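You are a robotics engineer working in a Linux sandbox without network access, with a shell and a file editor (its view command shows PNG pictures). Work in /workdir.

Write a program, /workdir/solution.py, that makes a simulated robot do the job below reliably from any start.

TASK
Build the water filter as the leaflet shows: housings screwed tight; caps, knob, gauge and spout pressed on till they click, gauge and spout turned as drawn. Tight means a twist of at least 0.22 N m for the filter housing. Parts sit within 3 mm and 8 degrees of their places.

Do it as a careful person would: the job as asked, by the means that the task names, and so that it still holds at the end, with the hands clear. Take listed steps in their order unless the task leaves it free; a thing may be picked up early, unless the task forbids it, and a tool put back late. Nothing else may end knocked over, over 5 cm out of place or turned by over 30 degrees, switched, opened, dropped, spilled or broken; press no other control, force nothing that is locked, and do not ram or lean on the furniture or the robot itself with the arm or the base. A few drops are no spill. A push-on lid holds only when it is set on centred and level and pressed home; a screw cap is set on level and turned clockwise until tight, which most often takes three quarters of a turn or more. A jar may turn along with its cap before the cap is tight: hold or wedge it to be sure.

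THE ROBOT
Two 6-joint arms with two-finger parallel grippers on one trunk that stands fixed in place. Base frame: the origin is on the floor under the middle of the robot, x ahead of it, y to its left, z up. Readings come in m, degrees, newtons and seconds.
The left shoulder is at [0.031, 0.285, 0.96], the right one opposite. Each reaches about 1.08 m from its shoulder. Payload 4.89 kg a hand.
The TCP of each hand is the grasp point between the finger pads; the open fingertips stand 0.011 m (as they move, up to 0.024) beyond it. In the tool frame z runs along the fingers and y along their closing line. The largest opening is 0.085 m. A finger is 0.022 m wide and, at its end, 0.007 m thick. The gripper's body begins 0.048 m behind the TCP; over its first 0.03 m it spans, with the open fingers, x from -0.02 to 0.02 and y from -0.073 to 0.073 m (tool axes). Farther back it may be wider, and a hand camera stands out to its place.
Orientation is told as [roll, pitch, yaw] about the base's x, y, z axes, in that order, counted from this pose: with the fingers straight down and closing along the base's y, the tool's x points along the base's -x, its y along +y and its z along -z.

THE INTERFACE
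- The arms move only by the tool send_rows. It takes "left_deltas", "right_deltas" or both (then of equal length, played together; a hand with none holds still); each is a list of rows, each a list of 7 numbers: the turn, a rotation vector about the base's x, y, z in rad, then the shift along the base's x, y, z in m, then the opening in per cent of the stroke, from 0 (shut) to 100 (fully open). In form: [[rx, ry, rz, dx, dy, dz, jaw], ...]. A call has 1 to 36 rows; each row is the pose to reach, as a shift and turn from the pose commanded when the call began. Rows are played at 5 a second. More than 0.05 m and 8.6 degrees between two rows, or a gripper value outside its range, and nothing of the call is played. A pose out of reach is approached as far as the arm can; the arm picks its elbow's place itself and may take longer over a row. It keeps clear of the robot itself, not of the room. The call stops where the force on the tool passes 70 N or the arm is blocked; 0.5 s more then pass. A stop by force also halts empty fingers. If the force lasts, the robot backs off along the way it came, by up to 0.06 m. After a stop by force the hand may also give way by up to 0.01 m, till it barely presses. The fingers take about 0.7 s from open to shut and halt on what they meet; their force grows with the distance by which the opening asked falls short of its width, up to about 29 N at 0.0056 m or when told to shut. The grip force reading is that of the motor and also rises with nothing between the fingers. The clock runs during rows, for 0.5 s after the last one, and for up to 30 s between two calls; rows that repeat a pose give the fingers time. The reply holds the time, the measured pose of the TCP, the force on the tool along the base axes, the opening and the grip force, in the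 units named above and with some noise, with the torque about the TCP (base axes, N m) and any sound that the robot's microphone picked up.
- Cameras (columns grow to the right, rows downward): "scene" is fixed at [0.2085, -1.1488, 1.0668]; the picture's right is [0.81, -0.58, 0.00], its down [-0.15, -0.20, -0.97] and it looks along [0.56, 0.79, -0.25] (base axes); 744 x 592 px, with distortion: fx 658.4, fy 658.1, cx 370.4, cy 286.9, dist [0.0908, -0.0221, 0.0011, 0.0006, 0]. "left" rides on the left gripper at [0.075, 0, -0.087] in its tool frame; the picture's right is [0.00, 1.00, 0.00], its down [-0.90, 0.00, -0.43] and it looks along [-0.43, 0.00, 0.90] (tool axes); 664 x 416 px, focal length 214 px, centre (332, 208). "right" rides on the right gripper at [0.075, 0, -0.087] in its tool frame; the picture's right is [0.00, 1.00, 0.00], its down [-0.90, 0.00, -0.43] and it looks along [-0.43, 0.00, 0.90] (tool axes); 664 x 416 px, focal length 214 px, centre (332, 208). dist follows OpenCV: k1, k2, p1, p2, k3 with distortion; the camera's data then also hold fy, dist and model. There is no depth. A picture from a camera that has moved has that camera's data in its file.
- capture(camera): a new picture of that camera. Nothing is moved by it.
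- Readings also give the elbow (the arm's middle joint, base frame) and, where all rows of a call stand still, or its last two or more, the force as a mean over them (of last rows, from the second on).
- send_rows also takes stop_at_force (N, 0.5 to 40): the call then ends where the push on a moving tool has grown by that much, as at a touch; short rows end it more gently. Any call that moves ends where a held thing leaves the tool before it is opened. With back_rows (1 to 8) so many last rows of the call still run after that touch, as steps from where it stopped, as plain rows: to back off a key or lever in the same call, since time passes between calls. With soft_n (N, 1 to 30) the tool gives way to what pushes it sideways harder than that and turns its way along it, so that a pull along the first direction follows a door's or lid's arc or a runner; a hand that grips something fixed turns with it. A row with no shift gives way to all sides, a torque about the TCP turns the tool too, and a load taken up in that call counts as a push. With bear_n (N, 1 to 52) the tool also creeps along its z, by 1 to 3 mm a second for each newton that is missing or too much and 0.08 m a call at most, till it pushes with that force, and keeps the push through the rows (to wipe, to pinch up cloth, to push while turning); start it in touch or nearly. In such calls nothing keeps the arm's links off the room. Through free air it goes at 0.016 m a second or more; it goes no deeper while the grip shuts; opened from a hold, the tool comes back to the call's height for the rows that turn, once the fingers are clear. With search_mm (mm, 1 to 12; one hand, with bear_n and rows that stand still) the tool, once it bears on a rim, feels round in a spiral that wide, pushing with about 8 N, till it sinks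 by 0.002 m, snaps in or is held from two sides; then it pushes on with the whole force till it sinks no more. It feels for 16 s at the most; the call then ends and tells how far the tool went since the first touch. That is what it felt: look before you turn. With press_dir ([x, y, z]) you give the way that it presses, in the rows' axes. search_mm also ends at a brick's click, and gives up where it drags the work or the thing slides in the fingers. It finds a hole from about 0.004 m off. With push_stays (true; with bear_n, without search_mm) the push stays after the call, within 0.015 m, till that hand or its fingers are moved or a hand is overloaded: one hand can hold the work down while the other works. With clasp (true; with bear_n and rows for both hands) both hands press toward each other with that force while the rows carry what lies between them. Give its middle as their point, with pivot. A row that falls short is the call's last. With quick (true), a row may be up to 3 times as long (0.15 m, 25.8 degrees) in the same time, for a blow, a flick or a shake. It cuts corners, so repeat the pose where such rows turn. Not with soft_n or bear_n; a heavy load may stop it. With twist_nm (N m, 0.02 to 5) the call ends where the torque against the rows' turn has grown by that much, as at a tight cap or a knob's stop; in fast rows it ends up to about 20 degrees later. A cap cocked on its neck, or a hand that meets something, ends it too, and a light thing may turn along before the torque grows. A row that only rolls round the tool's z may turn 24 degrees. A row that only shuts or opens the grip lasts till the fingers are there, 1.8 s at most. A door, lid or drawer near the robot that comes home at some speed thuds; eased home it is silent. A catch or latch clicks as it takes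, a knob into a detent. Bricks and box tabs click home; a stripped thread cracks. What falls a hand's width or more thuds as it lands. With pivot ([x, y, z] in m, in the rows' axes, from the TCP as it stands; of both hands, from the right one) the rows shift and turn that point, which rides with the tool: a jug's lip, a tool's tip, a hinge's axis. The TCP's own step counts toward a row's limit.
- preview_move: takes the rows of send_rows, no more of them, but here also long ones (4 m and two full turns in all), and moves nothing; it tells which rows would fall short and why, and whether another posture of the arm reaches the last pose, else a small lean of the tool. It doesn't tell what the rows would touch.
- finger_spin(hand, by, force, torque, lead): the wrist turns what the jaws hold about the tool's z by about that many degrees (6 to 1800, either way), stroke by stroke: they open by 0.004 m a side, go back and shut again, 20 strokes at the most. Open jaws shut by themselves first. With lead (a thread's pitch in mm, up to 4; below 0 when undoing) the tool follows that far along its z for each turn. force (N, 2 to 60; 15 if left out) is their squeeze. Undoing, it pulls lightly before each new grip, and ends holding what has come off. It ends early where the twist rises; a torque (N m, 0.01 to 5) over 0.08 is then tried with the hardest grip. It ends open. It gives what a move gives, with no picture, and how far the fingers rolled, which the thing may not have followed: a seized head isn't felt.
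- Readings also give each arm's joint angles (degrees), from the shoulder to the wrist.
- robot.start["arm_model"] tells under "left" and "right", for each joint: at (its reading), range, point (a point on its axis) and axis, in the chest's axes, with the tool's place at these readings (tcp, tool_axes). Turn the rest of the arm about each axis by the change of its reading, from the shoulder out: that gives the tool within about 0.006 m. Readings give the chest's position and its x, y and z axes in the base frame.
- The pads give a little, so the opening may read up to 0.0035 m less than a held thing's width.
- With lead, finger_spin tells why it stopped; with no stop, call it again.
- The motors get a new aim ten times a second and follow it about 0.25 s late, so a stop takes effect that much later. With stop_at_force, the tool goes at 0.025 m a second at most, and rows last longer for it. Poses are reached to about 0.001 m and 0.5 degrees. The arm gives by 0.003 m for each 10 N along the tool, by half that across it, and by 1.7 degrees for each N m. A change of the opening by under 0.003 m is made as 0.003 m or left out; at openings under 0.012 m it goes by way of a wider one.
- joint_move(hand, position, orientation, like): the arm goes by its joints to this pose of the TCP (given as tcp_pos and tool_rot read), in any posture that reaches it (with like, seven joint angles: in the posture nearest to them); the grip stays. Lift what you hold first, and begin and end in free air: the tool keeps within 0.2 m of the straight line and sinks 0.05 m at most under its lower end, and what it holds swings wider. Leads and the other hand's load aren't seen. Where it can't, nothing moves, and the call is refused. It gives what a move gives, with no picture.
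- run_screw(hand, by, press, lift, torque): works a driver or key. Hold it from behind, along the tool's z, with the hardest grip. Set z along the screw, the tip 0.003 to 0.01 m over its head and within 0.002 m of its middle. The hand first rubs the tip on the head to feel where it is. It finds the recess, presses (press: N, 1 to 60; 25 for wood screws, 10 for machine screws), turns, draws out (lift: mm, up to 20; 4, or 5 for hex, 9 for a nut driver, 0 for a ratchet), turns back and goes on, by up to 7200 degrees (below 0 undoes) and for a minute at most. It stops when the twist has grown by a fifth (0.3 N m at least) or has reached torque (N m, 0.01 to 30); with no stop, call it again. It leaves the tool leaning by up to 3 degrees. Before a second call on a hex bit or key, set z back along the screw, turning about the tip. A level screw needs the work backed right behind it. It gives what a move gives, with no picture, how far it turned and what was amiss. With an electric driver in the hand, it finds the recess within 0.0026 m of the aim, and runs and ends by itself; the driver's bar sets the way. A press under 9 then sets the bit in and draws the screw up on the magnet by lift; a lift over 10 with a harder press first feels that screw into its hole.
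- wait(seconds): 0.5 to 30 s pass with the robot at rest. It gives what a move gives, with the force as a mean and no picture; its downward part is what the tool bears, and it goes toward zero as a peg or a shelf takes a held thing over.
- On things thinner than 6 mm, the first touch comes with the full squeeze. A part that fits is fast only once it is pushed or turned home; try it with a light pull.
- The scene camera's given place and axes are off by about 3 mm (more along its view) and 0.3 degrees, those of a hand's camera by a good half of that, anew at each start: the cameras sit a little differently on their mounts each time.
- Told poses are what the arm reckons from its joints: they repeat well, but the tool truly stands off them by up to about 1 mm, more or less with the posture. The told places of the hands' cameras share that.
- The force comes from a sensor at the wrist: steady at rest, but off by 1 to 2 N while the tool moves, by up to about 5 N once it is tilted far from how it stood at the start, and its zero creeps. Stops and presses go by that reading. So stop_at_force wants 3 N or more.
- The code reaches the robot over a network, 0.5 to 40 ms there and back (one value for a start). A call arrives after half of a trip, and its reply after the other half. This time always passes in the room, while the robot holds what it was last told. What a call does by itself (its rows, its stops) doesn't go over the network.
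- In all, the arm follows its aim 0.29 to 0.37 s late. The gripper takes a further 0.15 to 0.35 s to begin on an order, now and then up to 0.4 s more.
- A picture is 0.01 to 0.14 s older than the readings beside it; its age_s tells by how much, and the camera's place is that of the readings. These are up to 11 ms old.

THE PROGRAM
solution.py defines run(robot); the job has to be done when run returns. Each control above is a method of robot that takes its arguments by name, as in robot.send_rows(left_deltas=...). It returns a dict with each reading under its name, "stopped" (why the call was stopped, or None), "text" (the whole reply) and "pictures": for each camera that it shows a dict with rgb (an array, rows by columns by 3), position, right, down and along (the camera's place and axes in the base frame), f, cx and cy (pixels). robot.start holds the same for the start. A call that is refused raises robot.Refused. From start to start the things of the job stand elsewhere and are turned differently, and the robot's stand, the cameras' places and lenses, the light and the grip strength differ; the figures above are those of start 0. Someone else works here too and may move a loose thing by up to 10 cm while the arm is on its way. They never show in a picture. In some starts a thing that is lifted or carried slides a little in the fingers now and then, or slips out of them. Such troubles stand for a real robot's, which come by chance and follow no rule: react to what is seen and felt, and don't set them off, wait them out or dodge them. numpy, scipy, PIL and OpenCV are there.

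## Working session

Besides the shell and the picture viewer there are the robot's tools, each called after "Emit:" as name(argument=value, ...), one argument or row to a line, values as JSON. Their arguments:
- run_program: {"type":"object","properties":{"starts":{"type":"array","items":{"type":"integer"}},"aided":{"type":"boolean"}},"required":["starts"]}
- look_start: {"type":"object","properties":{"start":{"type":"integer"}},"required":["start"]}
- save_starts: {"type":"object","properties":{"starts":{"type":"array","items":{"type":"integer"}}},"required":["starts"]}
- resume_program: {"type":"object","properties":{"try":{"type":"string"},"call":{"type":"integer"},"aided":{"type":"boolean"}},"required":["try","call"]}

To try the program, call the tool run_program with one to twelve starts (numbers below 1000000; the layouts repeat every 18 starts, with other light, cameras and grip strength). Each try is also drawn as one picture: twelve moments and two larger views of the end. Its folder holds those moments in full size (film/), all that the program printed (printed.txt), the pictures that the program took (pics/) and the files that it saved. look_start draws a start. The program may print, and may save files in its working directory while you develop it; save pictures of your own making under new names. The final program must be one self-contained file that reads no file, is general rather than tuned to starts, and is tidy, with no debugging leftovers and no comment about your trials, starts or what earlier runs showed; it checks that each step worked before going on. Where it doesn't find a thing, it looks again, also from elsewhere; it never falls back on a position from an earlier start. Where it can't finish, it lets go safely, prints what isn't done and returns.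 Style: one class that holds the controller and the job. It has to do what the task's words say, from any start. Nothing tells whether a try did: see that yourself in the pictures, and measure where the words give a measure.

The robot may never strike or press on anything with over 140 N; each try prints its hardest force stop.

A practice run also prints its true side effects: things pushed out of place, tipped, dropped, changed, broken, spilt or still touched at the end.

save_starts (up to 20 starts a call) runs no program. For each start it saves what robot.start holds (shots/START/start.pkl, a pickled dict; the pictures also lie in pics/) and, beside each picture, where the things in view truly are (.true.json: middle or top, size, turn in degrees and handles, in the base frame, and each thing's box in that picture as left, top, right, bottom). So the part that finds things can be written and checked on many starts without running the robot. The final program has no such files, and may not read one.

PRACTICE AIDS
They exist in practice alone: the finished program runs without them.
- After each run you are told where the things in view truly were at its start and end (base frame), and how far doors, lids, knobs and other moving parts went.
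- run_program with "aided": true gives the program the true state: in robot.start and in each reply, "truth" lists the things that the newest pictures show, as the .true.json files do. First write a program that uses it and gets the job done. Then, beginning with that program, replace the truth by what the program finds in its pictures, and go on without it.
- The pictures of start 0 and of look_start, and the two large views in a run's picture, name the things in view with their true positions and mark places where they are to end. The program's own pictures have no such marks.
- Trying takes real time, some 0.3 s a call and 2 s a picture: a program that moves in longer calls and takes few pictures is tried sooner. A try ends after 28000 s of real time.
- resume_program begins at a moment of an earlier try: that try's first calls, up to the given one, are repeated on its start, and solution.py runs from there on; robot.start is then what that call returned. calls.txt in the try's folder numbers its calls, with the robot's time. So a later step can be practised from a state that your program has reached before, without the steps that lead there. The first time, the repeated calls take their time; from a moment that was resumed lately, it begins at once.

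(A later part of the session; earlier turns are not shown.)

```bash
cd /workdir && sed -n 1,380p src/c_class.py
```

```text
class FilterBuilder:
    """The controller and the job.

    One hand works at a time. A part is 'loose', 'started' on its thread, 'placed' or, once that has been seen,
    'done'. A setback that can be made good is raised as a RuntimeError, and a lost thing as a LookupError.
    """

    def __init__(self, robot):
        self.robot = robot
        self.reply = robot.start
        self.hand = 'left'
        self.opening = STROKE
        self.held = None
        self.idle_force = self.idle_torque = np.zeros(3)
        self.mounts = {}
        self.base = None
        self.tops = self.ground = np.full(MAP.shape[:2], DECK)
        self.back = np.inf
        self.homes = []
        self.rails = []
        self.liked_yaw = 0
        self.parts = [Record(number=number, name=name, kind=kind, colour=colour, socket=socket, state='loose',
                             seat=pose([*place, height - TABLE], yaw=yaw), pose=None, grip=None, home=None,
                             left_at=None, radius=np.inf, leads=[], doubts=[], pushes=0)
                      for number, (name, kind, colour, socket, place, height, yaw) in enumerate(STEPS)]

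    def log(self, *words):  #D
        with open('log.txt', 'a') as f:  #D
            print('%6.1f %5.0f' % (self.reply.get('time', 0), time.process_time()), *words, file=f)  #D
  #D
    def note(self, tag, part, score, matrix, view=None, shapes=None):  #D
        centre = middle(part.kind, matrix) if part else apply(matrix, [0, 0, 0.026])  #D
        truth = [t for t in self.truth or [] if norm(np.array(t['centre']) - centre) < 0.04 and  #D
                 (part.name.strip(' 123').split()[-1] if part else 'base') in t['name']]  #D
        told = ''  #D
        if truth:  #D
            t = min(truth, key=lambda t: norm(np.array(t['centre']) - centre))  #D
            told = 'err %s yaw %.0f tilt %s' % (np.round(1000 * (centre - t['centre']), 1), t['yaw'], t['tilt'])  #D
        self.log('  ', tag, '%.2f' % score, np.round(1000 * centre, 1), 'tilt %.1f yaw %.1f' % (tilt(matrix), heading(matrix)), told)  #D
        if view is not None:  #D
            image = cv2.resize((255 * (view.rgb[..., ::-1] / 255.0) ** 0.6).astype(np.uint8), None, fx=3, fy=3, interpolation=cv2.INTER_CUBIC)  #D
            for shape in shapes or [placed(part.kind.shape, matrix)]:  #D
                pixels, _, seen = outline(view, shape)  #D
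                for x, y in np.clip(pixels[seen] * 3 + 1, -999, 9999).round().astype(int).tolist():  #D
                    cv2.circle(image, (x, y), 1, (0, 255, 0), -1)  #D
            x, y = np.clip(project(view, centre) * 3, [250, 250], [1742, 998]).astype(int)  #D
            cv2.imwrite('d_%06.1f_%s_%s.jpg' % (self.reply.get('time', 0), part.name.replace(' ', ''), tag), image[y - 250:y + 250, x - 250:x + 250])  #D
  #D
    def tell(self, part, start, goal, best):  #D
        kind = part.kind  #D
        self.log('   plan', best.hand, 'cost %.1f' % best.cost, 'lean %.0f' % (180 - tilt(best.grip)), 'yaw %.0f -> %.0f' % (heading(start @ best.grip), heading(goal @ best.spin @ best.grip)), (1000 * best.grip[:3, 3]).round(1), 'gaps %.0f %.0f' % (1000 * self.gap(hand_boxes(kind.to_grip), (start @ best.grip)[None], part)[0], 1000 * self.gap(hand_boxes(kind.to_free), (goal @ best.spin @ best.grip)[None], part)[0]))  #D
  #D
    def inject(self, part, start, end):  #D
        if not hasattr(self, 'rng'):  #D
            self.rng, self.dropped = np.random.default_rng(int(1e4 * self.robot.start['left_tcp_pos'][0]) + TEST.get('seed', 0)), set()  #D
        if apart(start, end)[0] > 0.1 and part.name not in self.dropped:  #D
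            self.dropped.add(part.name)  #D
            if self.rng.random() < TEST.get('drop', 0) and any(w in part.name for w in TEST.get('which', [''])):  #D
                count = int(np.clip(1.5 * max(apart(start, end)[0] / 0.045, apart(start, end)[1] / 7) + 1, 4, 35))  #D
                times = np.arange(1, count + 1) / count  #D
                tools = between(self.hand, start, end, times ** 2 * (3 - 2 * times))[0]  #D
                first = int(self.rng.uniform(0.05, 0.6) * count)  #D
                rows = [[*Rotation.from_matrix(t[:3, :3] @ start[:3, :3].T).as_rotvec().tolist(), *(t - start)[:3, 3].tolist(), 0.0 if n < first else 100 * part.kind.to_free / STROKE] for n, t in enumerate(tools[:first + 3])]  #D
                self.reply = self.robot.send_rows(**{f'{self.hand}_deltas': rows})  #D
                self.opening = part.kind.to_free  #D
                self.log('INJECTED DROP', part.name, self.tool()[:3, 3].round(3), self.reply.get('heard'))  #D
                self.lose(part)  #D
                raise RuntimeError('it slipped out of the fingers')  #D
  #D
    # The job

    def build(self):
        try:
            self.get_bearings()
            for part in self.parts:
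                if TEST:  #D
                    if 'groups' in TEST: TEST['only'], TEST['which'] = TEST['groups'][int(1e4 * abs(self.robot.start['right_tcp_pos'][0])) % len(TEST['groups'])]  #D
                    if any(w in part.name for w in TEST.get('only', [''])) and self.reply['time'] < TEST.get('until', 1e9):  #D
                        try:  #D
                            self.install(part)  #D
                        except (RuntimeError, LookupError) as trouble:  #D
                            self.log('GAVE UP', part.name, trouble)  #D
                            print('GAVE UP', part.name, trouble)  #D
                            self.get_free()  #D
                    continue  #D
                self.install(part)
        except (RuntimeError, LookupError, self.robot.Refused) as trouble:
            print(f'Stopped: {trouble}.')
            self.log('STOPPED', trouble)  #D
        try:
            self.get_free()
            self.park()
        except (RuntimeError, self.robot.Refused) as trouble:
            print(f'The {self.hand} hand could not be parked: {trouble}.')
        left = [part.name for part in self.parts if part.state != 'done']
        print('Not done: ' + ', '.join(left) + '.' if left else 'The water filter is built.')
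        self.log('END', left)  #D

    def install(self, part):
        """Works on a part till it is seen in its place; later tries turn the hand other ways."""
        upset = False
        for yaw in 2 * (0, 0, 0, 50, -50, 90, -90):
            self.log('==', part.name)  #D
            self.tries = getattr(self, 'tries', []) + [part.name]  #D
            if TEST and (self.tries.count(part.name) > 6 or self.reply['time'] > TEST.get('until', 1e9) + 150): break  #D
            self.liked_yaw = yaw
            try:
                if upset:
                    upset = False
                    self.get_free()
                    self.check_base()
                if part.state == 'loose':
                    self.fetch(part)
                if part.state == 'started':
                    self.screw(part)
                if part.state == 'placed':
                    self.confirm(part)
                if part.state == 'done':
                    return
            except RuntimeError as setback:
                print(f'{part.name}: {setback}.')
                self.log('SETBACK', setback)  #D
                upset = True
        raise RuntimeError(f'the {part.name} could not be fitted')

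    def fetch(self, part):
        """Takes a loose part to its socket or, if that can't be done in one go, a step nearer to it."""
        views = self.inspect(part)
        plan = self.plan(part, part.pose, self.entry_pose(part), direct=True)
        if plan:
            self.tell(part, part.pose, self.entry_pose(part), plan)  #D
            self.pick(part, plan, views)
            self.insert(part, plan)
        else:
            self.rearrange(part, views)

    def entry_pose(self, part):
        """Where the hand takes a part: a housing to the top of the thread, a seal over the rim of its neck."""
        return raised(self.base @ part.seat, {'screw': THREAD_TRAVEL, 'drop': 0.025}.get(part.kind.finish, 0))

    def sight_seated(self, part, views):
        """Whether the views show a part in its place, and by how much it is turned there."""
        kind, seat = part.kind, self.base @ part.seat
        sway = 1 if kind.period == 360 else 3
        yaws = np.arange(-kind.period / 2, kind.period / 2) if kind.period and kind is not GAUGE else [0]
        start = scan(views, kind.shape, [seat @ pose(yaw=yaw) for yaw in yaws], np.zeros((1, 3)))
        spread = [2, 2, 1, sway, sway, 4 if kind.period else 0]
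        score, found = align(views, kind.shape, start, pose(middle(kind, seat)), spread, (4, 3, 2, 1.5))
        if kind is GAUGE:
            found = read_dial(views, found)
        self.note('confirm%d' % len(views), part, score, found, views[-1])  #D
        local = inv(seat) @ found
        askew = wrap(heading(local), kind.period) if kind.period else 0
        self.log('      seat off', (1000 * local[:3, 3]).round(1), 'askew %.1f' % askew)  #D
        if kind.period == 360: self.log('   askew %.1f' % askew)  #D
        seated = score > kind.least - 0.13 and norm(local[:3, 3]) < 0.0025 and tilt(local) < 6
        if kind is SEAL: self.log('   hangs', len(views), low_side(views, seat), WAYS, seated, [(t['tilt'], round(1000 * t['centre'][2])) for t in self.truth or [] if 'seal' in t['name'] and norm(t['centre'] - seat[:3, 3]) < .03])  #D
        return seated and (kind is not SEAL or low_side(views, seat) is None), askew

    def take_hold(self, part, plan, views):
        kind, before = part.kind, part.pose
        self.use(plan.hand)
        lift = self.lift_over(part, before @ plan.grip)
        self.travel(raised(before @ plan.grip, lift), kind.to_grip)
        close = self.look()
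        if part.state == 'loose':
            self.leave(part, before)
            if not self.sight(part, [*views, close]) or match([close], placed(kind.shape, part.pose)) < kind.least / 2:
                raise RuntimeError('it is no longer where it was')
            if apart(before, part.pose)[1] > 15:
                raise RuntimeError('it lies otherwise than it seemed')
        tool = part.pose @ plan.grip
        self.move(raised(tool, lift - 0.008))
        self.tare()
        self.move(tool, step=0.006, stop_at_force=6)
        if self.tool()[2, 3] - tool[2, 3] > 0.002:
            raise RuntimeError('the fingers met something on the way down')
        self.ease()
        self.squeeze(part)
        part.grip = inv(part.pose) @ self.tool()

    def pick(self, part, plan, views):
        """Grips a part, lifts it a little and, if it is under the spout's arch or rubs on a thing, takes it aside."""
        self.take_hold(part, plan, views)
        height = part.kind.entry + HOVER if self.on_base(part.pose[:3, 3]) else 0.025
        self.move(raised(self.tool(), height), step=0.015)
        shifts = sorted(lattice(50, 10), key=norm)
        tools = np.array([pose(shift) @ self.tool() for shift in shifts])
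        gaps = self.gap(part.kind.box, tools @ inv(part.grip))
        if gaps[0] < 0.002:
            gaps = np.minimum(gaps, self.gap(hand_boxes(part.kind.width), tools))
            self.log('   aside', shifts[np.argmax((gaps > 0.008) & reachable(self.hand, tools))])  #D
            self.move(tools[np.argmax((gaps > 0.008) & reachable(self.hand, tools))], step=0.01)

    def insert(self, part, plan):
        kind = part.kind
        for _ in range(3):
            goal = self.line_up(part, lambda: self.entry_pose(part) @ plan.spin, kind.entry, on_base=True)
            if self.push_home(part, goal):
                break
            self.ease()
            self.move(raised(self.tool(), kind.entry + HOVER - self.height_over(part, goal)), step=0.015)
        else:
            raise RuntimeError('it does not go home')
        if kind.finish == 'screw':
            part.pose, part.state = goal, 'started'
            return
        part.pose, part.state = self.base @ part.seat, 'placed'
        self.release()
        self.withdraw(part)

    def height_over(self, part, goal):
        return (self.tool() - goal @ part.grip)[2, 3]

    def lower(self, part, goal, enough):
        """Lowers the held part onto its goal, and feels for the way in if it stops more than enough short."""
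        kind = part.kind
        if any(w in part.name for w in TEST.get('offset', [])) and not hasattr(part, 'misaimed'):  #D
            part.misaimed = np.random.default_rng(int(self.reply['time'] * 10)).uniform(0, 7)  #D
            goal = pose(0.0016 * np.array([np.cos(part.misaimed), np.sin(part.misaimed), 0])) @ goal @ pose(yaw=2 * (kind is GRID))  #D
            self.log('MISAIM', np.cos(part.misaimed).round(2), np.sin(part.misaimed).round(2))  #D
            self.move(raised(goal @ part.grip, kind.entry + HOVER))  #D
        if any(w in part.name for w in TEST.get('twist', [])) and not hasattr(part, 'twisted'):  #D
            part.twisted, goal = True, goal @ pose(yaw=12)  #D
            self.move(raised(goal @ part.grip, kind.entry + HOVER))  #D
        if kind is GRID:
            return self.tap_in(part, goal)
        self.move(raised(goal @ part.grip, -0.014 if kind is SEAL else -0.004), step=0.005, stop_at_force=5)
        self.log('   lowered: short %.1f' % (1000 * self.height_over(part, goal)), self.reading('force'))  #D
        if kind is not SEAL and self.height_over(part, goal) > enough:
            self.bear(10, search_mm=4)
            self.log('   searched: short %.1f' % (1000 * self.height_over(part, goal)), self.reading('force'))  #D
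            self.ease(sideways=True)
            if kind.period == 360 and part.state == 'loose' and self.height_over(part, goal) < enough:
                self.aim(part)

    def aim(self, part):
        """Turns the gauge or the spout, which may have rolled in the fingers, on its post till it points as drawn."""
        for _ in range(3):
            self.sight_held(self.look())
            found = self.tool() @ inv(part.grip)
            askew = wrap(heading(found) - heading(self.base @ part.seat))
            self.log('   aim: askew %.1f' % askew)  #D
            tool = nudged(self.tool(), [0, 0, 0, 0, 0, -askew], pose(found[:3, 3]))
            if abs(askew) < 2.5 or self.gap(hand_boxes(part.kind.to_free), tool[None])[0] < 0.001:
                return
            self.move(tool, twist_nm=0.5)

    def tap_in(self, part, goal):
        """Lowers the grid in small steps and, where it meets the rim of the tray, moves it away from the touch."""
        for yaw in (0, 0, 0, 0, 2, 2, -2, -2):
            tool = goal @ pose(yaw=yaw) @ part.grip
            self.move(raised(tool, part.kind.entry + 0.003))
            self.tare()
            for depth in range(5):
                self.play([raised(tool, part.kind.entry - depth / 1000)] * 3)
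                push = (self.reading('force') - self.idle_force)[2]
                self.log('      step', depth, '%.1f' % push, (self.reading('wrist_torque') - self.idle_torque).round(3))  #D
                if push > 1.5:
                    break
            else:
                return self.move(raised(tool, -0.004), step=0.002, stop_at_force=3.5)
            touch = np.cross(UP, self.reading('wrist_torque') - self.idle_torque) / push
            self.log('   tapped: short %.1f' % (1000 * self.height_over(part, goal)), (1000 * touch).round())  #D
            goal = pose(-0.001 * touch / max(norm(touch), 0.015)) @ goal
            self.move(raised(tool, part.kind.entry + 0.003))

    def push_home(self, part, goal):
        """Sets the held part into its socket and, if it is one to be pressed on, presses till it clicks."""
        if part.kind.finish != 'press':
            self.lower(part, goal, 0.002)
            return self.height_over(part, goal) < 0.002
        self.lower(part, goal, 0.006)
        for force in (18, 26, 34):
            if part.state == 'loose' and -0.004 < self.height_over(part, goal) < 0.006:
                self.bear(force)
                self.log('   pressed', force, 'short %.1f' % (1000 * self.height_over(part, goal)), self.reading('force'), part.state)  #D
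        return part.state == 'placed' or self.is_fast()

    def is_fast(self):
        """Whether the held part stays where it is in a light pull."""
        self.ease()
        start = self.tool()
        self.play([raised(start, 0.003)] * 4)
        pull = (self.idle_force - self.reading('force'))[2]
        self.log('   pull %.1f' % pull)  #D
        self.play([start] * 2)
        return pull > 1.5

    def confirm(self, part):
        """Checks in one picture or, if in doubt, in three that the part sits in its place, and helps if it does not."""
        kind, views = part.kind, [self.look()]
        seated, askew = self.sight_seated(part, views)
        if not seated or abs(askew) > 3.5:
            views += [self.look_at(part, self.liked_yaw + yaw) for yaw in (-40, 40)]
            self.sight_base(views)
            seated, askew = self.sight_seated(part, views)
        if (seated or kind.finish == 'press') and abs(askew) < 6:
            part.state = 'done'
        elif kind.finish == 'press':
            self.turn_true(part, askew)
        elif kind is SEAL and part.pushes < 4 and (yaw := low_side(views, part.pose)) is not None:
            self.push_down(part, yaw)
        else:
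            if kind.finish != 'screw':
                part.state, part.pushes = 'loose', 0
                self.leave(part, part.pose)
            raise RuntimeError('it is not seen in its place')

    def turn_true(self, part, askew):
        """Grips the gauge or the spout again and turns it on its post till it points as drawn."""
        seat = self.base @ part.seat
        part.pose = seat @ pose(yaw=askew)
        goal = part.pose @ pose(yaw=-np.clip(askew, -45, 45))
        plan = self.plan(part, part.pose, goal, direct=True)
        if not plan:
            raise RuntimeError('there is no way to turn it')
        self.tell(part, part.pose, goal, plan)  #D
        self.take_hold(part, plan, [])
        self.move(goal @ part.grip, twist_nm=0.5)
        self.log('   turned', self.reading('force') - self.idle_force, self.reading('wrist_torque') - self.idle_torque)  #D
        self.bear(26)  # a twist can spring the catch
        part.pose = goal
        self.release()
        self.withdraw(part)

    def push_down(self, part, yaw):
        """Wipes the high side of a seal outward off the rim and down, with a finger on either side of the neck."""
        opening, low = 0.0485, part.pose @ pose(yaw=yaw)
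        part.pushes += 1
        choices = []
        for hand, lean, turn in product(SIDES, range(-24, 25, 4), range(-40, 41, 10)):
            tips = (0.0055 + 0.011 * abs(np.sin(np.radians(lean)))) * UP
            grips = np.array([tool_pose(tips, pitch=lean, yaw=turn + side) for side in (-90, 90)])
            tools = low @ grips @ pose(-fingertip(opening) * UP)
            for cost, tool in zip(self.costs(hand, part, tools, opening, lift=0.03), tools):
                choices.append((cost + abs(lean) / 8 + abs(turn) / 10 + (hand != self.hand), hand, tool))
        cost, hand, tool = min(choices, key=lambda choice: choice[0])
        if cost == np.inf:
            raise RuntimeError('no hand can push it down')
        self.use(hand)
        self.travel(pose(0.006 * low[:3, 0] + 0.021 * UP) @ tool, opening)
        self.tare()
        self.log('   push', hand, 'cost %.1f' % cost, 'lean %.0f' % (180 - tilt(tool)), 'turn %.0f' % wrap(heading(tool) - heading(low) + 90, 180))  #D
        for goal in (raised(tool, 0.009), tool):
            self.move(goal, step=0.003, stop_at_force=14)
            self.log('   pushed down', (1000 * (self.tool() - tool)[2, 3]).round(1), self.reading('force') - self.idle_force)  #D
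        self.opening += 0.008
        self.move(raised(self.tool(), 0.04), step=0.02)

    def rearrange(self, part, views):
        """Sets a part down elsewhere, a step nearer to a pose from which it can be fitted."""
        kind, seat = part.kind, self.entry_pose(part)
        spots = self.free_spots(part) if self.can_grip(part) else []
        for (lean, spin), spot in product(kind.rests[:3 if tilt(part.pose) > 45 else 1], spots):
            choices = []
            stands = self.stands(part, [spot])
            leaning = [pose(spot) @ lying(kind, lean, spin, yaw) for yaw in range(0, 360, 30)]
            for rest in leaning if lean > 8 else stands:
                plan = lean < tilt(part.pose) + 45 and self.plan(part, part.pose, rest)
                then = plan and self.plan(part, rest, seat if lean < 8 else stands[0] if lean < 135 else rest, lean < 8)
                if then:
                    choices.append((plan.cost + then.cost, plan, rest))
            if choices:
                _, plan, rest = min(choices, key=lambda choice: choice[0])
                self.log('   rearrange', round(tilt(rest)), rest[:3, 3].round(3), round(heading(rest)), len(choices))  #D
                self.tell(part, part.pose, rest, plan)  #D
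                self.pick(part, plan, views)
                return self.set_down(part, rest @ plan.spin)
        self.make_room(part)

    def can_grip(self, part, without=()):
        """Whether a hand can grip a part where it lies, if these other parts were away."""
        poses = [other.pose for other in without]
        for other in without:
            other.pose = None
        plan = self.plan(part, part.pose, part.pose)
        for other, place in zip(without, poses):
            other.pose = place
        return bool(plan)
```

```bash
cd /workdir && sed -n 381,740p src/c_class.py
```

```text
    def neighbours(self, part, reach):
        """The loose parts that come later and lie within reach of a part, the nearest first."""
        def distance(other):
            return norm((apply(other.pose, other.kind.hull) - middle(part.kind, part.pose))[:, :2], axis=1).min()
        known = [other for other in self.parts[part.number + 1:] if other.pose is not None]
        return sorted((other for other in known if distance(other) < reach), key=distance)

    def make_room(self, part):
        """Moves one of the neighbours that keep the hand from a part."""
        near = [other for other in self.neighbours(part, 0.09) if self.can_grip(other)]
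        for group in [[other] for other in near] + [near] * (len(near) > 1):
            if self.can_grip(part, without=group):
                self.log('   make room:', group[0].name)  #D
                return self.rearrange(group[0], self.inspect(group[0]))
        raise RuntimeError('there is no way to grip it')

    def stands(self, part, spots):
        """Poses in which a part stays upright: on the spots or, for the spout, on its peg and turned to the open."""
        if part.kind is SPOUT:
            stands = [pose(part.home[:3, 3], yaw=yaw) for yaw in range(0, 360, 30)]
            others = self.obstacles(part)[:, :2]
            return sorted(stands, key=lambda stand: norm(others - apply(stand, [0, 0.05, 0])[:2], axis=1).min())[-5:]
        over = 0.006 * UP * (part.kind is SEAL)  # the fingertips stand out under a seal
        return [pose(spot + over) @ lying(part.kind, 0, yaw=heading(self.entry_pose(part)) + yaw)
                for spot in spots for yaw in ((0, 90, 180, 270) if part.kind.period else (0,))]

    def set_down(self, part, goal):
        on_peg = part.kind is SPOUT and tilt(goal) < 8
        self.line_up(part, lambda: goal, part.kind.entry if on_peg else 0.005, on_base=False)
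        if on_peg:
            self.lower(part, goal, 0.004)
        else:
            self.move(raised(goal @ part.grip, -0.01), step=0.003, stop_at_force=3.5)
        part.pose = self.tool() @ inv(part.grip)
        self.leave(part, part.pose)
        self.release()
        self.withdraw(part)

    def put_aside(self, part):
        """Puts a held part back where it stood or, if that was no good place, upright on a free spot."""
        goals = np.array([part.pose] + [stand @ spin for stand in self.stands(part, self.free_spots(part))
                                        for spin in SPINS[:9 if part.kind.period else 36]])
        costs = self.costs(self.hand, part, goals @ part.grip, part.kind.to_free, lift=0.03)
        costs[0] += 9 if self.on_base(part.pose[:3, 3]) or tilt(part.pose) > 8 else -2
        self.set_down(part, goals[costs.argmin()])

    def get_free(self):
        """Puts aside what the hand holds, or else lets go of it, and lifts the hand clear."""
        part = self.held
        if part and part.state == 'loose':
            try:
                self.put_aside(part)
            except RuntimeError:
                if self.held:
                    self.move(raised(self.tool(), -0.17), step=0.006, stop_at_force=4)
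                    part.pose = None
                    self.leave(part, self.tool() @ inv(part.grip))
        self.release()
        if self.tool()[2, 3] < 0.89:
            self.move(self.within_reach(raised(self.tool(), 0.9 - self.tool()[2, 3])), step=0.025)

    def leave(self, part, place):
        """Notes where a part was last known, so that it is looked at closely and, if need be, sought round there."""
        part.left_at, part.radius, part.leads = middle(part.kind, place), 0.17, []

    def lose(self, part):
        """Notes that the held part is gone; one that fell over its socket is first looked for there."""
        self.held = None
        if part.state == 'loose':
            seat, part.pose = self.base @ part.seat, None
            self.leave(part, self.tool() @ inv(part.grip))
            if norm((part.left_at - seat[:3, 3])[:2]) < 0.012:
                falls_home = part.kind.finish in ('set', 'drop')
                part.pose, part.state = (seat, 'placed') if falls_home else (self.entry_pose(part), 'loose')

    # Screwing

    def screw(self, part):
        """Turns a housing clockwise, stroke by stroke, till it bears the twist that is asked."""
        hand, start = self.plan_strokes(part)
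        snug = False
        for _ in range(20):
            if not self.held:
                self.grip_again(part, hand, start)
                self.tare()
                self.squeeze(part)
            axis = pose(part.pose[:3, 3])
            if snug and self.tighten(axis):
                part.pose, part.state = self.base @ part.seat, 'placed'
                self.release()
                self.withdraw(part)
                return
            arc = axis @ np.array([pose(yaw=-5 * n) for n in range(1, 34)]) @ inv(axis) @ self.tool()
            arc = arc[:np.argmin([*np.isfinite(self.costs(self.hand, part, arc, HOUSING.to_free)), False])]
            if len(arc) > 2:
                before = heading(self.tool())
                snug = bool(self.play(arc, bear_n=4, press_dir=[0, 0, -1], twist_nm=0.15))
                turned = wrap(before - heading(self.tool()) - 90) + 90
                self.log('   stroke', self.hand, round(turned), snug, self.reading('tcp_pos'), self.reading('force'), self.reading('wrist_torque'))  #D
                part.pose[2, 3] = max(part.pose[2, 3] - THREAD_PITCH * turned / 360, TABLE + part.seat[2, 3])
            self.release()
        raise RuntimeError('it does not get tight')

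    def grip_again(self, part, hand, grip):
        """Brings the open fingers round a housing, at the start of a stroke."""
        part.pose = pose(part.pose[:3, 3]) @ pose(yaw=heading(self.base))
        tool = part.pose @ grip
        if hand == self.hand and apart(tool, self.tool())[0] < 0.012 and abs(tilt(tool) - tilt(self.tool())) < 3:
            self.move(tool)
        else:
            self.withdraw(part)
            self.use(hand)
            self.travel(raised(tool, self.lift_over(part, tool)), HOUSING.to_grip)
            self.sight_base([self.look()])
            part.pose[:2, 3] = self.entry_pose(part)[:2, 3]
            self.move(part.pose @ grip, step=0.006, stop_at_force=6)

    def tighten(self, axis):
        for _ in range(14):
            self.play([axis @ pose(yaw=-2) @ inv(axis) @ self.tool()])
            self.log('   tighten %.3f' % (self.reading('wrist_torque') - self.idle_torque)[2], self.reply.get('heard'))  #D
            if abs(self.reading('wrist_torque') - self.idle_torque)[2] >= TIGHT:
                return True
        return False

    def plan_strokes(self, part):
        """The hand, and its first grip, that can turn the housing farthest with the least lean."""
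        choices = []
        for hand, lean in product(SIDES, (0, -8, -16, -24)):
            grips = SPINS @ grip_on(HOUSING, lean)
            seat = self.base @ part.seat
            free = np.isfinite(self.costs(hand, part, seat @ grips, HOUSING.to_grip, lift=0.05))
            for first, grip in enumerate(grips):
                length = np.argmin([*free[first - np.arange(18)], False])
                worth = length + lean / 4 + 3 * (hand == self.hand) - abs(wrap(heading(seat @ grip) - 80)) / 360
                if length > 3:
                    choices.append((worth, hand, grip))
        if not choices:
            raise RuntimeError('no hand can turn it')
        return max(choices, key=lambda choice: choice[0])[1:]

    # Planning

    def base_shape(self):
        """The edges that show on the base as it is now: its open sockets and the parts on it."""
        done = [part for part in self.parts if part.state == 'done']
        housed = [part.seat[0, 3] for part in done if part.kind is HOUSING]
        shapes = [placed(part.socket, pose([*part.seat[:2, 3], 0])) for part in self.parts
                  if part.socket is not None and part.state != 'done']
        shapes += [placed(part.kind.shape, part.seat) for part in done
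                   if not (part.kind is CARTRIDGE or part.kind is RING) or part.seat[0, 3] not in housed]
        return np.vstack(shapes)

    def on_base(self, points, margin=0.0):
        return (abs(apply(inv(self.base), points)[..., :2]) < DECK_HALF + margin).all(-1)

    def obstacles(self, but=None):
        """Points on all that stands on the table; the space under the spout's arch counts as taken."""
        bodies = [np.zeros((0, 3)), *self.rails]
        for part in self.parts:
            if part.socket is not None and self.base is not None:
                bodies.append(apply(self.base, hull_of(part.socket) + [*part.seat[:2, 3], 0]))
            if part.pose is not None and part is not but and part is not self.held:
                bodies.append(apply(part.pose, part.kind.hull))
                if part.kind is SPOUT:
                    bodies += [bodies[-1][::3] - drop * UP for drop in (0.03, 0.06, 0.09)]
        return np.vstack(bodies)

    def ground_at(self, points):
        cells = np.clip(((points[..., :2] - MAP[0, 0]) / CELL).round().astype(int), 0, np.array(MAP.shape[:2]) - 1)
        return self.ground[cells[..., 0], cells[..., 1]]

    def headroom(self, boxes, frames):
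        """How far the boxes stay over the ground and before the things at the back of the table."""
        points = corners(boxes).reshape(-1, 3) @ frames[:, :3, :3].transpose(0, 2, 1) + frames[:, None, :3, 3]
        before = self.back + 0.5 * (points[..., 2] - TABLE) - points[..., 0]
        return np.minimum(points[..., 2] - self.ground_at(points), before).min(1)

    def gap(self, boxes, frames, but=None):
        """How far the boxes stay from the parts and the sockets."""
        points = self.obstacles(but)
        swept = corners(boxes).reshape(-1, 3) @ frames[:, :3, :3].transpose(0, 2, 1) + frames[:, None, :3, 3]
        near = ((points > swept.min((0, 1)) - 0.03) & (points < swept.max((0, 1)) + 0.03)).all(1)
        return distance_to_boxes(points[near], boxes, frames)

    def costs(self, hand, part, tools, opening, lift=0.0):
        """How awkward each tool pose is for gripping or freeing a part; infinite where it can't be."""
        opened, shut = hand_boxes(opening), hand_boxes(part.kind.width)
        fine = reachable(hand, tools) & reachable(hand, raised(tools, lift))
        fine &= (abs(tools[:, 2, 1]) < 0.45) & (tools[:, 2, 2] < -0.5)
        fine &= self.headroom(np.vstack([opened[:2], shut[:2]]), tools) > part.kind.graze
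        fine &= self.headroom(opened[2:], tools) > 0.008
        gaps = np.zeros(len(tools))
        opened[:2, 1, 2] += part.kind.graze - 0.002  # the fingertips may come as near to a thing as to the ground
        if fine.any():
            gaps[fine] = self.gap(opened, tools[fine], but=part)
        costs = 300 * np.maximum(0.012 - gaps, 0) + abs(heading(tools) - self.liked_yaw) / 150
        costs += 10 * abs(tools[:, 2, 1]) + 1 + tools[:, 2, 2]
        return np.where(gaps > 0.002, costs, np.inf)

    def plan(self, part, start, goal, direct=False):
        """The best hand and grip to take a part from a start to a goal, and how it is then turned there.

        A direct plan leads into the part's socket, for which the hand may only lean a little.
        """
        kind, options = part.kind, []
        if kind is SPOUT and abs(start[2, 0]) > 0.7 > abs(start[2, 1]):
            kind = FLAT_SPOUT
        elif kind is TRAY and tilt(start) > 135:
            kind = UPTURNED_TRAY
        elif kind is CAP and abs(start[2, 2]) + abs(goal[2, 2]) < 0.3:  # it may also be taken by its two ends
            grip = pose(kind.height / 2 * UP, roll=90) @ pose((0.003 - fingertip(kind.height)) * UP)
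            options = [(6, hand, grip @ pose(yaw=yaw)) for hand in SIDES for yaw in (0, 180)]
        variants = [(0, 12 * n) if kind is SEAL else (4.5 * n, 0) for n in (0, 1, -1, 2, -2)]
        if direct:
            variants = variants[:1 if kind is SEAL else 3]
        for hand, lean, back, (aside, roll) in product(SIDES, range(-180, 180, 5), range(0, 9, 2), variants):
            slant = max(abs(abs(lean) - tilt(matrix)) for matrix in (start, goal))
            depth = kind.depth - back / 1000
            reach = kind.pinch - depth * np.cos(np.radians(lean)) - 0.011 * abs(np.sin(np.radians(lean)))
            if slant < 58 and (abs(lean) < 31 or not direct) and depth > kind.least_depth and reach >= kind.floor:
                effort = slant / 10 + back / 2 + 1000 * max(min(kind.depth, 0.001) - depth, 0) + abs(aside) / 3
                effort += (hand != self.hand) / 2
                options.append((effort, hand, grip_on(kind, lean, back / 1000, aside / 1000, roll)))
        sides, alike = kind.sides, np.arange(0, 36, kind.period // 10 or 1)
        ends = (sides[:, None] + alike) % 36
        over = kind.entry + HOVER + 0.02
        lift = max(kind.height - kind.pinch + 0.04, goal[2, 3] + over - start[2, 3])
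        best = Record(cost=np.inf)
        for effort, hand, grip in sorted(options, key=lambda option: option[0]):
            if effort >= best.cost:
                break
            grips = SPINS @ grip
            picks = self.costs(hand, part, start @ grips[sides], kind.to_grip, lift)
            if effort + picks.min() >= best.cost:
                continue
            places = self.costs(hand, part, goal @ grips, kind.to_free, over)
            totals = effort + picks[:, None] + places[ends]
            side, turn = np.unravel_index(totals.argmin(), totals.shape)
            if totals.min() < best.cost:
                best = Record(cost=totals.min(), hand=hand, grip=grips[sides[side]], spin=SPINS[alike[turn]])
        return best if best.cost < np.inf else None

    def free_spots(self, part):
        """A few level places among the parts' first places, far from everything and near this part."""
        spots = np.dstack([MAP, self.ground])[::4, ::4].reshape(-1, 3)
        border = cv2.convexHull(np.float32(self.homes))
        spots = spots[[cv2.pointPolygonTest(border, (x, y), False) > 0 for x, y, _ in spots.tolist()]]
        around = self.ground_at(spots[:, None] + np.vstack([ring_of(0.015, 0), ring_of(0.035, 0, 16)]))
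        spots = spots[(around == spots[:, 2:]).all(1) & (spots[:, 2] <= BOARD)]
        room = np.array([norm(self.obstacles(part)[:, :2] - spot[:2], axis=1).min() for spot in spots])
        worth = np.minimum(room, 0.11) - 0.08 * norm(spots - part.pose[:3, 3], axis=1)
        chosen, taken = [], [part.pose[:3, 3]] if tilt(part.pose) < 8 else []
        for index in np.argsort(-worth):
            if room[index] > 0.035 and all(norm(spots[index] - other) > 0.07 for other in chosen + taken):
                chosen.append(spots[index])
        return chosen[:6]

    def lift_over(self, part, tool):
        """How far a tool that grips the part has to rise till its fingers are well over it."""
        tips = apply(tool, corners(hand_boxes(part.kind.width)[:2]))
        return apply(part.pose, part.kind.hull)[:, 2].max() + 0.02 - tips[..., 2].min()

    def within_reach(self, tool, span=0.8):
        """The pose, drawn toward the shoulder as far as is needed to reach it."""
        inward = np.array([0.06, 0.42 * SIDES[self.hand], tool[2, 3]]) - tool[:3, 3]
        tools = np.array([pose(portion * inward) @ tool for portion in np.arange(0, 0.4, 0.005)])
        return tools[np.argmax(reachable(self.hand, tools, span, 180))]

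    # Seeing

    def look(self):
        shot = self.robot.capture(camera=self.hand)
        self.truth = shot.get('truth')  #D
        __import__('pickle').dump(dict(tool=self.tool(), width=self.reading('gripper_width'), hand=self.hand, mounts=self.mounts, base=self.base, truth=self.truth, back=self.back, homes=self.homes, rails=self.rails, held=self.held and self.held.name, parts=[{k: v for k, v in vars(p).items() if k not in ('kind', 'socket')} for p in self.parts]), open('k_%06.1f.pkl' % self.reply.get('time', 0), 'wb'))  #D
        view = make_view(shot['pictures'][self.hand], self.tool(), self.reading('gripper_width'))
        view.hand = self.hand
        return remounted(view, self.mounts.get(self.hand, np.zeros(6)))

    def look_at(self, part, yaw):
        points = apply(part.pose, part.kind.hull)
        place = np.array([*points.mean(0)[:2], max(points[:, 2].max(), BOARD + part.kind.height) + 0.05])
        if abs(place[1] - self.base[1, 3]) > 0.19:
            self.use('left' if place[1] > self.base[1, 3] else 'right')
        return self.look_from(place, yaw)

    def look_from(self, place, yaw):
        """A picture with the open hand at this place or, if there is no room, higher up."""
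        for lift in np.arange(0, 0.2, 0.015):
            tool = self.within_reach(tool_pose(place + lift * UP, pitch=-10, yaw=yaw) @ pose([0.01, 0, 0]))
            body = hand_boxes(STROKE), tool[None]
            if min(self.gap(*body)[0], self.headroom(*body)[0]) > 0.02:
                break
        self.travel(tool, STROKE)
        return self.look()

    def look_round(self, yaw):
        """Pictures of the whole table."""
        views = []
        for hand in sorted(SIDES, key=lambda hand: hand != self.hand):
            self.use(hand)
            for x, y in SURVEY[hand]:
                self.travel(self.within_reach(tool_pose([x, y, 0.912], pitch=-10 * (yaw == 0), yaw=yaw)), STROKE)
                views.append(self.look())
        return views

    def get_bearings(self):
        """Finds the base, measures on it how the hand cameras sit, maps the table and finds the parts."""
        for yaw in (0, 50, -50):
            views = self.look_round(yaw)
            if self.find_base(views):
                break
        else:
            raise LookupError('the base was not found')
        for hand in sorted(SIDES, key=lambda hand: hand != self.hand):
            self.calibrate(hand)
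        views = [remounted(view, self.mounts[view.hand]) for view in views]
        self.map_table(views)
        self.find_parts(views)
        found = [part for part in self.parts if part.pose is not None]
        self.homes = [part.home[:2, 3] for part in found] + [self.base[:2, 3]]
        self.back = max(x for x, _ in self.homes) + 0.065
        self.find_rails(views)
        np.save('ground.npy', self.ground)  #D

    def find_base(self, views):
        """Takes each likely neck for each of the three in turn, and tries the base at all yaws about it."""
        cells = np.dstack([MAP, np.full(MAP.shape[:2], TABLE)]).reshape(-1, 3)
        necks = [found[:3, 3] for _, found in search(views, NECK, 'grey', cells, 10, 0, 0)]
        if not necks:
            return False
        shape = self.base_shape()
        starts = [pose(yaw=yaw) @ pose([-u, -v, 0]) for yaw in range(0, 360, 2) for u, v in NECKS]
        start = scan(views, shape[::2], starts, np.array(necks))
        score, base = align(views, shape, start, start, [3, 3, 0, 0, 0, 2], (4, 3, 2, 1.5))
        self.note('base', None, score, base)  #D
        if score > 0.3:
            self.base = base
        return score > 0.3

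    def calibrate(self, hand):
        self.use(hand)
        place = apply(self.base, [-0.05 - 0.08 * SIDES[hand], -0.035, 0.145])
        views = []
        for yaw in np.array([-80, 0, 80]) - 25 * SIDES[hand]:
            self.travel(self.within_reach(tool_pose(place, yaw=yaw)), STROKE)
            views.append(self.look())
        shape = self.base_shape()

        def model(values):
            moved = placed(shape, nudged(self.base, values[:6], self.base))
            return [(remounted(view, values[6:]), moved) for view in views]

        values = fit(model, [3, 3, 0, 0, 0, 3, 3, 3, 4, 0.3, 0.3, 0.3], (8, 6, 5, 4, 3, 2, 1.5, 1.5))
        self.base, self.mounts[hand] = nudged(self.base, values[:6], self.base), values[6:]
        self.note('calibrate %s' % values.round(1), None, np.mean([match([v], s) for v, s in model(values * np.repeat([0, 1], 6))]), self.base)  #D

    def map_table(self, views):
        """Maps the height of the ground: the table, the base's deck and the wooden boards."""
```

```bash
cd /workdir && sed -n 741,1096p src/c_class.py
```

```text
        cells = np.dstack([MAP, np.full(MAP.shape[:2], BOARD)])
        wood = share(views, 'wood', np.zeros((1, 3)), cells.reshape(-1, 3)).reshape(MAP.shape[:2]) > 0.2
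        wood = cv2.morphologyEx(np.uint8(wood & ~self.on_base(cells)), cv2.MORPH_OPEN, np.ones((5, 5)))
        boards = np.zeros_like(wood)
        for border in cv2.findContours(wood, cv2.RETR_EXTERNAL, cv2.CHAIN_APPROX_SIMPLE)[0]:
            rectangle = cv2.minAreaRect(border)
            if min(rectangle[1]) * CELL > 0.12:
                cv2.fillConvexPoly(boards, cv2.boxPoints(rectangle).round().astype(np.int32), 1)
        self.tops = np.where(boards, BOARD, TABLE)
        self.shift_base(self.base)

    def shift_base(self, base):
        """Takes the base, with all that has been put on it, to be in this pose."""
        for part in self.parts:
            if part.state != 'loose':
                part.pose = base @ inv(self.base) @ part.pose
        self.base = base
        self.ground = np.where(self.on_base(np.dstack([MAP, self.tops])), DECK, self.tops)

    def find_rails(self, views):
        """Finds which way the pairs of rails run on which seals lie."""
        places = [part.pose[:3, 3] for part in self.parts
                  if part.kind is SEAL and part.pose is not None and abs(part.pose[2, 3] - RAILS) < 0.004]
        choices = [[placed(RAIL_PAIR, pose(place, yaw=yaw)) for place in places] for yaw in range(180)]
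        pairs = max(choices, key=lambda pairs: sum(match(views, pair)[0] for pair in pairs))
        self.rails = [pair[:, :3] for pair in pairs]

    def find_parts(self, views):
        """Keeps the loose parts that are still seen where they were, and searches for the others."""
        loose = [part for part in self.parts if part.state == 'loose']
        for part in loose:
            if part.pose is not None and settle(views, part.kind, part.pose)[0] < part.kind.least - 0.2:
                self.log('   gone', part.name)  #D
                self.leave(part, part.pose)
                part.pose = None
        order = ['red', 'yellow', 'teal', 'blue', 'black', 'white', 'grey', 'busy']
        for part in sorted(loose, key=lambda part: (order.index(part.colour), -part.kind.width)):
            alike = [other for other in loose if other.pose is None and other.kind is part.kind
                     and other.colour == part.colour and (other.left_at is None or other is part)]
            if any(other is part for other in alike):
                found = self.search_for(part, views, len(alike))
                for other, place in zip(alike, sorted(found[:len(alike)], key=lambda place: -place[1, 3])):
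                    other.pose, other.leads = place, found[len(alike):]
                    other.home = place if other.home is None else other.home
                    self.note('found ' + other.name, other, 0, place)  #D

    def things_like(self, part):
        """The middles and radii of the known things that could be taken for this part."""
        plain = part.colour in ('white', 'black', 'grey', 'busy')
        things = [(middle(other.kind, other.pose), other.kind.width / 2 + other.kind.offset)
                  for other in self.parts if other.pose is not None and (plain or other.colour == part.colour)]
        return things + [((self.base @ other.seat)[:3, 3], 0.008)
                         for other in self.parts if other.socket is not None and plain]

    def places_for(self, part):
        """The cells of the map, at each level that is near them, on which a missing part may rest."""
        kind = part.kind
        free = MAP[..., 0] < self.back
        if not self.homes:
            free = apply(inv(self.base), np.dstack([MAP, self.ground]))[..., 1] < 0.15
        if part.left_at is not None:
            free &= norm(MAP - part.left_at[:2], axis=2) < part.radius + kind.height / 2
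        for at, size in self.things_like(part):
            free &= norm(MAP - at[:2], axis=2) > size
        cells = []
        for level in (TABLE, BOARD, DECK, *([RAILS] if kind is SEAL else [])):
            away = cv2.distanceTransform(np.uint8(self.ground != (BOARD if level == RAILS else level)), cv2.DIST_L2, 3)
            flat = MAP[free & (away <= (kind.width / 2 + kind.offset) / CELL + 1)]
            cells.append(np.c_[flat, np.full(len(flat), level)])
        return np.vstack(cells)

    def search_for(self, part, views, count):
        """Likely poses of a missing part, the best first; the search ends where so many good ones are found."""
        kind, cells, moved = part.kind, self.places_for(part), part.left_at is not None
        found = []
        for rest in (*kind.rests, *product(range(15, kind.most_tilt, 20), [0])):
            for score, place in search(views, kind, part.colour, cells, count + 5, *rest):
                centre = middle(kind, place)
                score -= 0.15 * sum(norm(centre - spot) < 0.015 for spot in part.doubts)
                score -= 0.03 * (rest != kind.rests[0]) + 0.05 * (rest not in kind.rests)
                found.append((score - 0.2 * norm((centre - part.left_at)[:2]) if moved else score, place))
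            chosen, taken = [], self.things_like(part)
            for score, place in sorted(found, key=lambda entry: -entry[0]):
                centre, radius = middle(kind, place), kind.width / 2 + kind.offset
                if score > kind.least - 0.2 and all(norm((centre - at)[:2]) > max(radius, size) for at, size in taken):
                    chosen.append((score, place))
                    taken.append((centre, radius))
            if sum(score > kind.least for score, _ in chosen) >= count and (rest == kind.rests[-1] or not moved):
                break
        self.log('   search', part.name, [(round(float(s), 2), round(tilt(p)), (1000 * middle(kind, p)).round().tolist()) for s, p in chosen[:count + 2]])  #D
        return [place for _, place in chosen[:count + 2]]

    def inspect(self, part):
        """Views of a loose part from close by; where it is not seen, it is searched for ever farther round."""
        for yaw in (0, 0, 50, -50, 90, -90, 25):
            while part.pose is not None:
                views = self.examine(part)
                if views:
                    return views
                part.doubts.append(middle(part.kind, part.pose))
                if part.left_at is None:
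                    self.leave(part, part.pose)
                part.pose = part.leads.pop(0) if part.leads else None
            self.search_again(part, yaw)
        raise LookupError(f'the {part.name} was not found')

    def search_again(self, part, yaw):
        """Searches for a part round where it was left and, from the second time on, on the whole table."""
        views = []
        if part.left_at is not None:
            if abs(part.left_at[1] - self.base[1, 3]) > 0.19:
                self.use('left' if part.left_at[1] > self.base[1, 3] else 'right')
            views = [self.look_from([*part.left_at[:2], 0.88], turn) for turn in (-90, 0, 90)]
        if part.radius > 0.2:
            self.find_parts(views + self.look_round(yaw))
        else:
            part.pose, *part.leads = self.search_for(part, views, 1) or [None]
        part.radius *= 2.5

    def examine(self, part):
        """The views that show how a part lies, if they do: one if it stands untouched, or else three."""
        views = [self.look_at(part, 0)]
        if part.left_at is None and self.sight(part, views, margin=0.05) and tilt(part.pose) < 8:
            return views
        views += [self.look_at(part, yaw) for yaw in (-95, 95)]
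        guess = part.pose
        part.pose = identify(views, part.kind, guess, self.ground_at(middle(part.kind, guess) + ring_of(0.02, 0)).min())
        self.log('   identified', [(round(float(s), 2), round(tilt(p))) for s, p in sorted(FITS, key=lambda e: -e[0])[:8]])  #D
        if self.sight(part, views):
            self.check_neighbours(part, views)
            return views
        part.pose = guess
        return None

    def check_neighbours(self, part, views):
        """Brings the poses of the loose parts round a part up to date, since they may have been pushed too."""
        for other in self.neighbours(part, 0.12):
            kind, before = other.kind, other.pose
            score, other.pose = settle(views, kind, before)
            if score < kind.least - 0.1:
                self.leave(other, before)
                other.pose = None
                found = [settle(views, kind, place) for place in self.search_for(other, views, 1)[:1]]
                self.log('   neighbour', other.name, '%.2f' % score, [(round(s, 2), middle(kind, p).round(3)) for s, p in found], middle(kind, before).round(3))  #D
                other.pose = best_of([(kind.least, before), *found])[1]

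    def sight(self, part, views, margin=-0.05):
        """Whether the views show a loose part near its pose; if so, the pose is brought up to date."""
        kind = part.kind
        if kind is CAP or (kind is GAUGE or kind is KNOB or kind is TRAY) and abs(tilt(part.pose) - 90) > 80:
            score, found = right_way_up(views, kind, part.pose)
            self.log('      ways', WAYS)  #D
        else:
            score, found = settle(views, kind, part.pose)
        self.note('sight%d' % len(views), part, score, found, views[-1])  #D
        aslant = all(abs(tilt(found) - lean) > 8 for lean, _ in kind.rests)  # false matches are mostly so
        least = 0.52 if aslant else kind.least + margin
        if score < least or share(views, part.colour, apply(found, kind.spots))[0] < 0.4:
            return False
        part.pose = read_dial(views, found) if kind is GAUGE and tilt(found) < 70 else found
        return True

    def sight_base(self, views, reach=15):
        """Brings the pose of the base up to date; it is looked for within reach (mm) of where it was."""
        if self.held:
            views = [hidden(view, [apply(self.tool() @ inv(self.held.grip), self.held.kind.hull)]) for view in views]
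        shape = self.base_shape()
        shown = np.any([in_sight(view, placed(shape, self.base)) for view in views], axis=0)
        shape = shape[shown] if shown.sum() > 20 else shape
        spread, reaches = [2, 2, 0, 0, 0, 0.5], (4, 3, 2, 1.5)
        score, base = align(views, shape, self.base, self.base, spread, reaches)
        self.log('      base edges', shown.sum(), '%.2f' % score)  #D
        if score < 0.3:
            starts = [self.base @ pose(yaw=yaw) for yaw in np.arange(-reach // 5, reach // 5 + 1)]
            start = scan([blurred(view) for view in views], shape[::3], starts, lattice(reach, 3))
            other, moved = align(views, shape, start, start, spread, reaches)
            self.log('      base scanned', '%.2f' % other, (1000 * (moved - self.base)[:2, 3]).round(1))  #D
            if other > max(score + 0.05, 0.27):
                score, base = other, moved
        self.note('base %s' % (1000 * (base - self.base)[:2, 3]).round(1), None, score, base)  #D
        if score < 0.2:
            raise RuntimeError('the base is not where it was')
        self.shift_base(base)

    def check_base(self):
        """Looks the base over from two sides, since it may have been pushed."""
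        place = apply(self.base, [-0.05 - 0.08 * SIDES[self.hand], -0.035, 0.16])
        self.sight_base([self.look_from(place, yaw - 25 * SIDES[self.hand]) for yaw in (-40, 40)], reach=105)

    def sight_held(self, view):
        """Measures how the part lies between the fingers, where it may have slid down, swung or rolled."""
        part, tool = self.held, self.tool()
        kind, guess = part.kind, tool @ inv(part.grip)
        if kind is SPOUT and part.grip[1, 0] > 0.7:  # the arch hides all else, and shows nothing but the roll
            rolls = [guess @ pose(yaw=yaw) for yaw in np.arange(-24, 24.1, 0.5)]
            found = scan([view], CREST, rolls, lattice(0, 1, range(-8, 3, 2)))
            self.note('held', part, match([view], placed(CREST, found))[0], found, view)  #D
            found[:3, 3] = guess[:3, 3]
            part.grip = inv(found) @ tool
            return
        pinch = tool @ pose([0, 0, fingertip(kind.width) - kind.depth])
        spread = [1.5, 0.4, 1.5, 0.5, 2, 3 if kind.period and kind is not TRAY else 0]
        score, found = align([view], kind.shape, guess, pinch, spread)
        slides = np.array([aside * tool[:3, 0] - down * UP for aside in (-1, 0, 1) for down in range(-12, 21)]) / 1000
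        for swings, margin in (([0], 0.1), (range(-30, 31, 3), 0.22)):
            starts = [nudged(guess, [0, 0, 0, 0, swing, 0], pinch) for swing in swings]
            other, slid = align([view], kind.shape, scan([view], kind.shape, starts, slides, 3), pinch, spread)
            self.log('      other %.2f against %.2f' % (other, score), (1000 * (inv(tool) @ (slid - guess))[:3, 3]).round(1))  #D
            if other > score + margin:
                self.log('   slid: %.2f against %.2f' % (other, score))  #D
                score, found = other, slid
        if kind is GAUGE and tilt(found) < 20:
            found = read_dial([view], found)
        self.note('held', part, score, found, view, [placed(kind.shape, found), placed(self.base_shape(), self.base)])  #D
        self.log('      in hand', (1000 * (inv(tool) @ (found - guess))[:3, 3]).round(1), '%.1f deg' % apart(found, guess)[1])  #D
        if score > 0.25:
            part.grip = inv(found) @ tool

    def line_up(self, part, goal, entry, on_base):
        """Carries the held part over a goal (a function that gives it) and corrects its place by sight."""
        height = entry + HOVER
        self.travel(raised(goal() @ part.grip, height))
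        slid = True
        for _ in range(3):
            view, before = self.look(), part.grip
            if slid:
                self.sight_held(view)
                slid = (np.array(apart(inv(before), inv(part.grip))) > [0.003, 4]).any()
            if on_base:
                self.sight_base([view])
            tool = goal() @ part.grip
            distance, angle = apart(raised(tool, height), self.tool())
            if angle > 3 and self.costs(self.hand, part, tool[None], part.kind.to_free)[0] == np.inf:
                raise RuntimeError('it has slid too far in the fingers')
            self.move(raised(tool, height), step=0.01)
            if distance < 0.002 and angle < 2:
                break
        self.tare()
        return goal()

    # Moving

    def reading(self, name):
        return np.array(self.reply[f'{self.hand}_{name}'])

    def tare(self):
        self.idle_force, self.idle_torque = self.reading('force'), self.reading('wrist_torque')

    def tool(self):
        return tool_pose(self.reading('tcp_pos'), *self.reading('tool_rot'))

    def play(self, tools, **options):
        """Plays tool poses as one call and tells why it was stopped, if it was."""
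        now = self.tool()
        rows = [[*Rotation.from_matrix(tool[:3, :3] @ now[:3, :3].T).as_rotvec().tolist(),
                 *(tool - now)[:3, 3].tolist(), 100 * self.opening / STROKE] for tool in tools]
        self.reply = self.robot.send_rows(**{f'{self.hand}_deltas': rows}, **options)
        stopped, part = self.reply['stopped'], self.held
        if part and part.kind.finish == 'press' and any(word in str(self.reply.get('heard')) for word in CLICKS):
            if apart(self.tool() @ inv(part.grip), self.base @ part.seat)[0] < 0.012:
                part.pose, part.state = self.base @ part.seat, 'placed'
        if self.reply.get('heard') or stopped: self.log('   *', self.reply.get('heard'), str(stopped)[:70])  #D
        if part and ('left the tool' in str(stopped) or self.reading('gripper_width') < 0.6 * part.kind.width):
            self.lose(part)
            raise RuntimeError('it slipped out of the fingers')
        return stopped

    def move(self, tool, step=0.045, **options):
        """Goes straight to a tool pose, easing in and out."""
        now = self.tool()
        (halfway,), angle = between(self.hand, now, tool, [0.5])
        if angle > 165:
            self.move(halfway)
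            return self.move(tool)
        count = int(np.clip(1.5 * max(apart(now, tool)[0] / step, angle / 8) + 1, 1, 35))
        times = np.minimum(np.arange(1, count + 2) / count, 1)
        stopped = self.play(between(self.hand, now, tool, times ** 2 * (3 - 2 * times))[0], **options)
        distance, angle = apart(self.tool(), tool)
        if not options and (stopped or distance > 0.008 or angle > 3):
            self.log('   off by', distance, angle, self.reply['text'][:300])  #D
            raise RuntimeError('the arm was held up on its way')

    def travel(self, tool, opening=None):
        """Goes to a tool pose by the lowest clear way: up, across and down."""
        now, part = self.tool(), self.held
        opening = self.opening if opening is None else opening
        boxes = hand_boxes(part.kind.width) if part else np.vstack([hand_boxes(self.opening), hand_boxes(opening)[:6]])
        shares = np.linspace(0, 1, int(apart(now, tool)[0] / 0.012 + apart(now, tool)[1] / 8) + 2)
        ends = None
        for height in min(now[2, 3], tool[2, 3]) + np.arange(0, 0.3, 0.012):
            for span in (0.812, 0.78, 0.74):
                start, end = (self.within_reach(raised(matrix, height - matrix[2, 3]), span) if height > matrix[2, 3]
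                              else matrix for matrix in (now, tool))
                way = between(self.hand, start, end, shares)[0]
                if reachable(self.hand, way, span=0.815, twist=165).all():
                    break
            else:
                continue
            ends = start, end
            bodies = [(boxes, way), (part.kind.box, way @ inv(part.grip))] if part else [(boxes, way)]
            if all(min(self.headroom(*body).min(), self.gap(*body).min()) > 0.0115 for body in bodies):
                break
        if not ends:
            self.log('SETB way', start.round(2), end.round(2), np.round(arm_posture(self.hand, way[::4]), 2))  #D
            raise RuntimeError('there is no way for the arm')
        start, end = ends
        if start[2, 3] > now[2, 3]:
            self.move(start, step=0.03)
        self.opening = opening
        if part and TEST: self.inject(part, self.tool(), end)  #D
        self.move(end)
        if end[2, 3] > tool[2, 3]:
            self.move(tool, step=0.025)

    def bear(self, force, **options):
        self.play([self.tool()] * 8, bear_n=force, press_dir=[0, 0, -1], **options)

    def squeeze(self, part):
        self.opening = 0.0
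        self.play([self.tool()] * 2)
        self.log('   width', self.reading('gripper_width'), self.reading('force'))  #D
        widths = [part.kind.width, part.kind.height] if part.kind is CAP else part.kind.width
        if (abs(self.reading('gripper_width') - widths) > 0.003).all():
            self.opening = part.kind.to_grip
            self.play([self.tool()] * 2)
            raise RuntimeError('the fingers did not close on it')
        self.held = part

    def ease(self, sideways=False):
        """Moves the hand till it hardly presses down, or also sideways, any more."""
        for _ in range(3):
            push = (self.reading('force') - self.idle_force) * [sideways, sideways, 1]
            push[2] = max(push[2] - 0.5, 0)
            if norm(push) > 2:
                self.play([pose(push / STIFFNESS) @ self.tool()] * 2)

    def release(self):
        if self.held:
            self.ease()
            self.opening, self.held = self.held.kind.to_free, None
            self.play([self.tool()] * 2)

    def withdraw(self, part):
        self.move(raised(self.tool(), max(self.lift_over(part, self.tool()), 0.01)), step=0.02)

    def park(self):
        self.travel(tool_pose([0.45, 0.48 * SIDES[self.hand], 1.0]), STROKE)

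    def use(self, hand):
        if hand != self.hand:
            self.park()
            self.hand = hand


def run(robot):
    FilterBuilder(robot).build()
```

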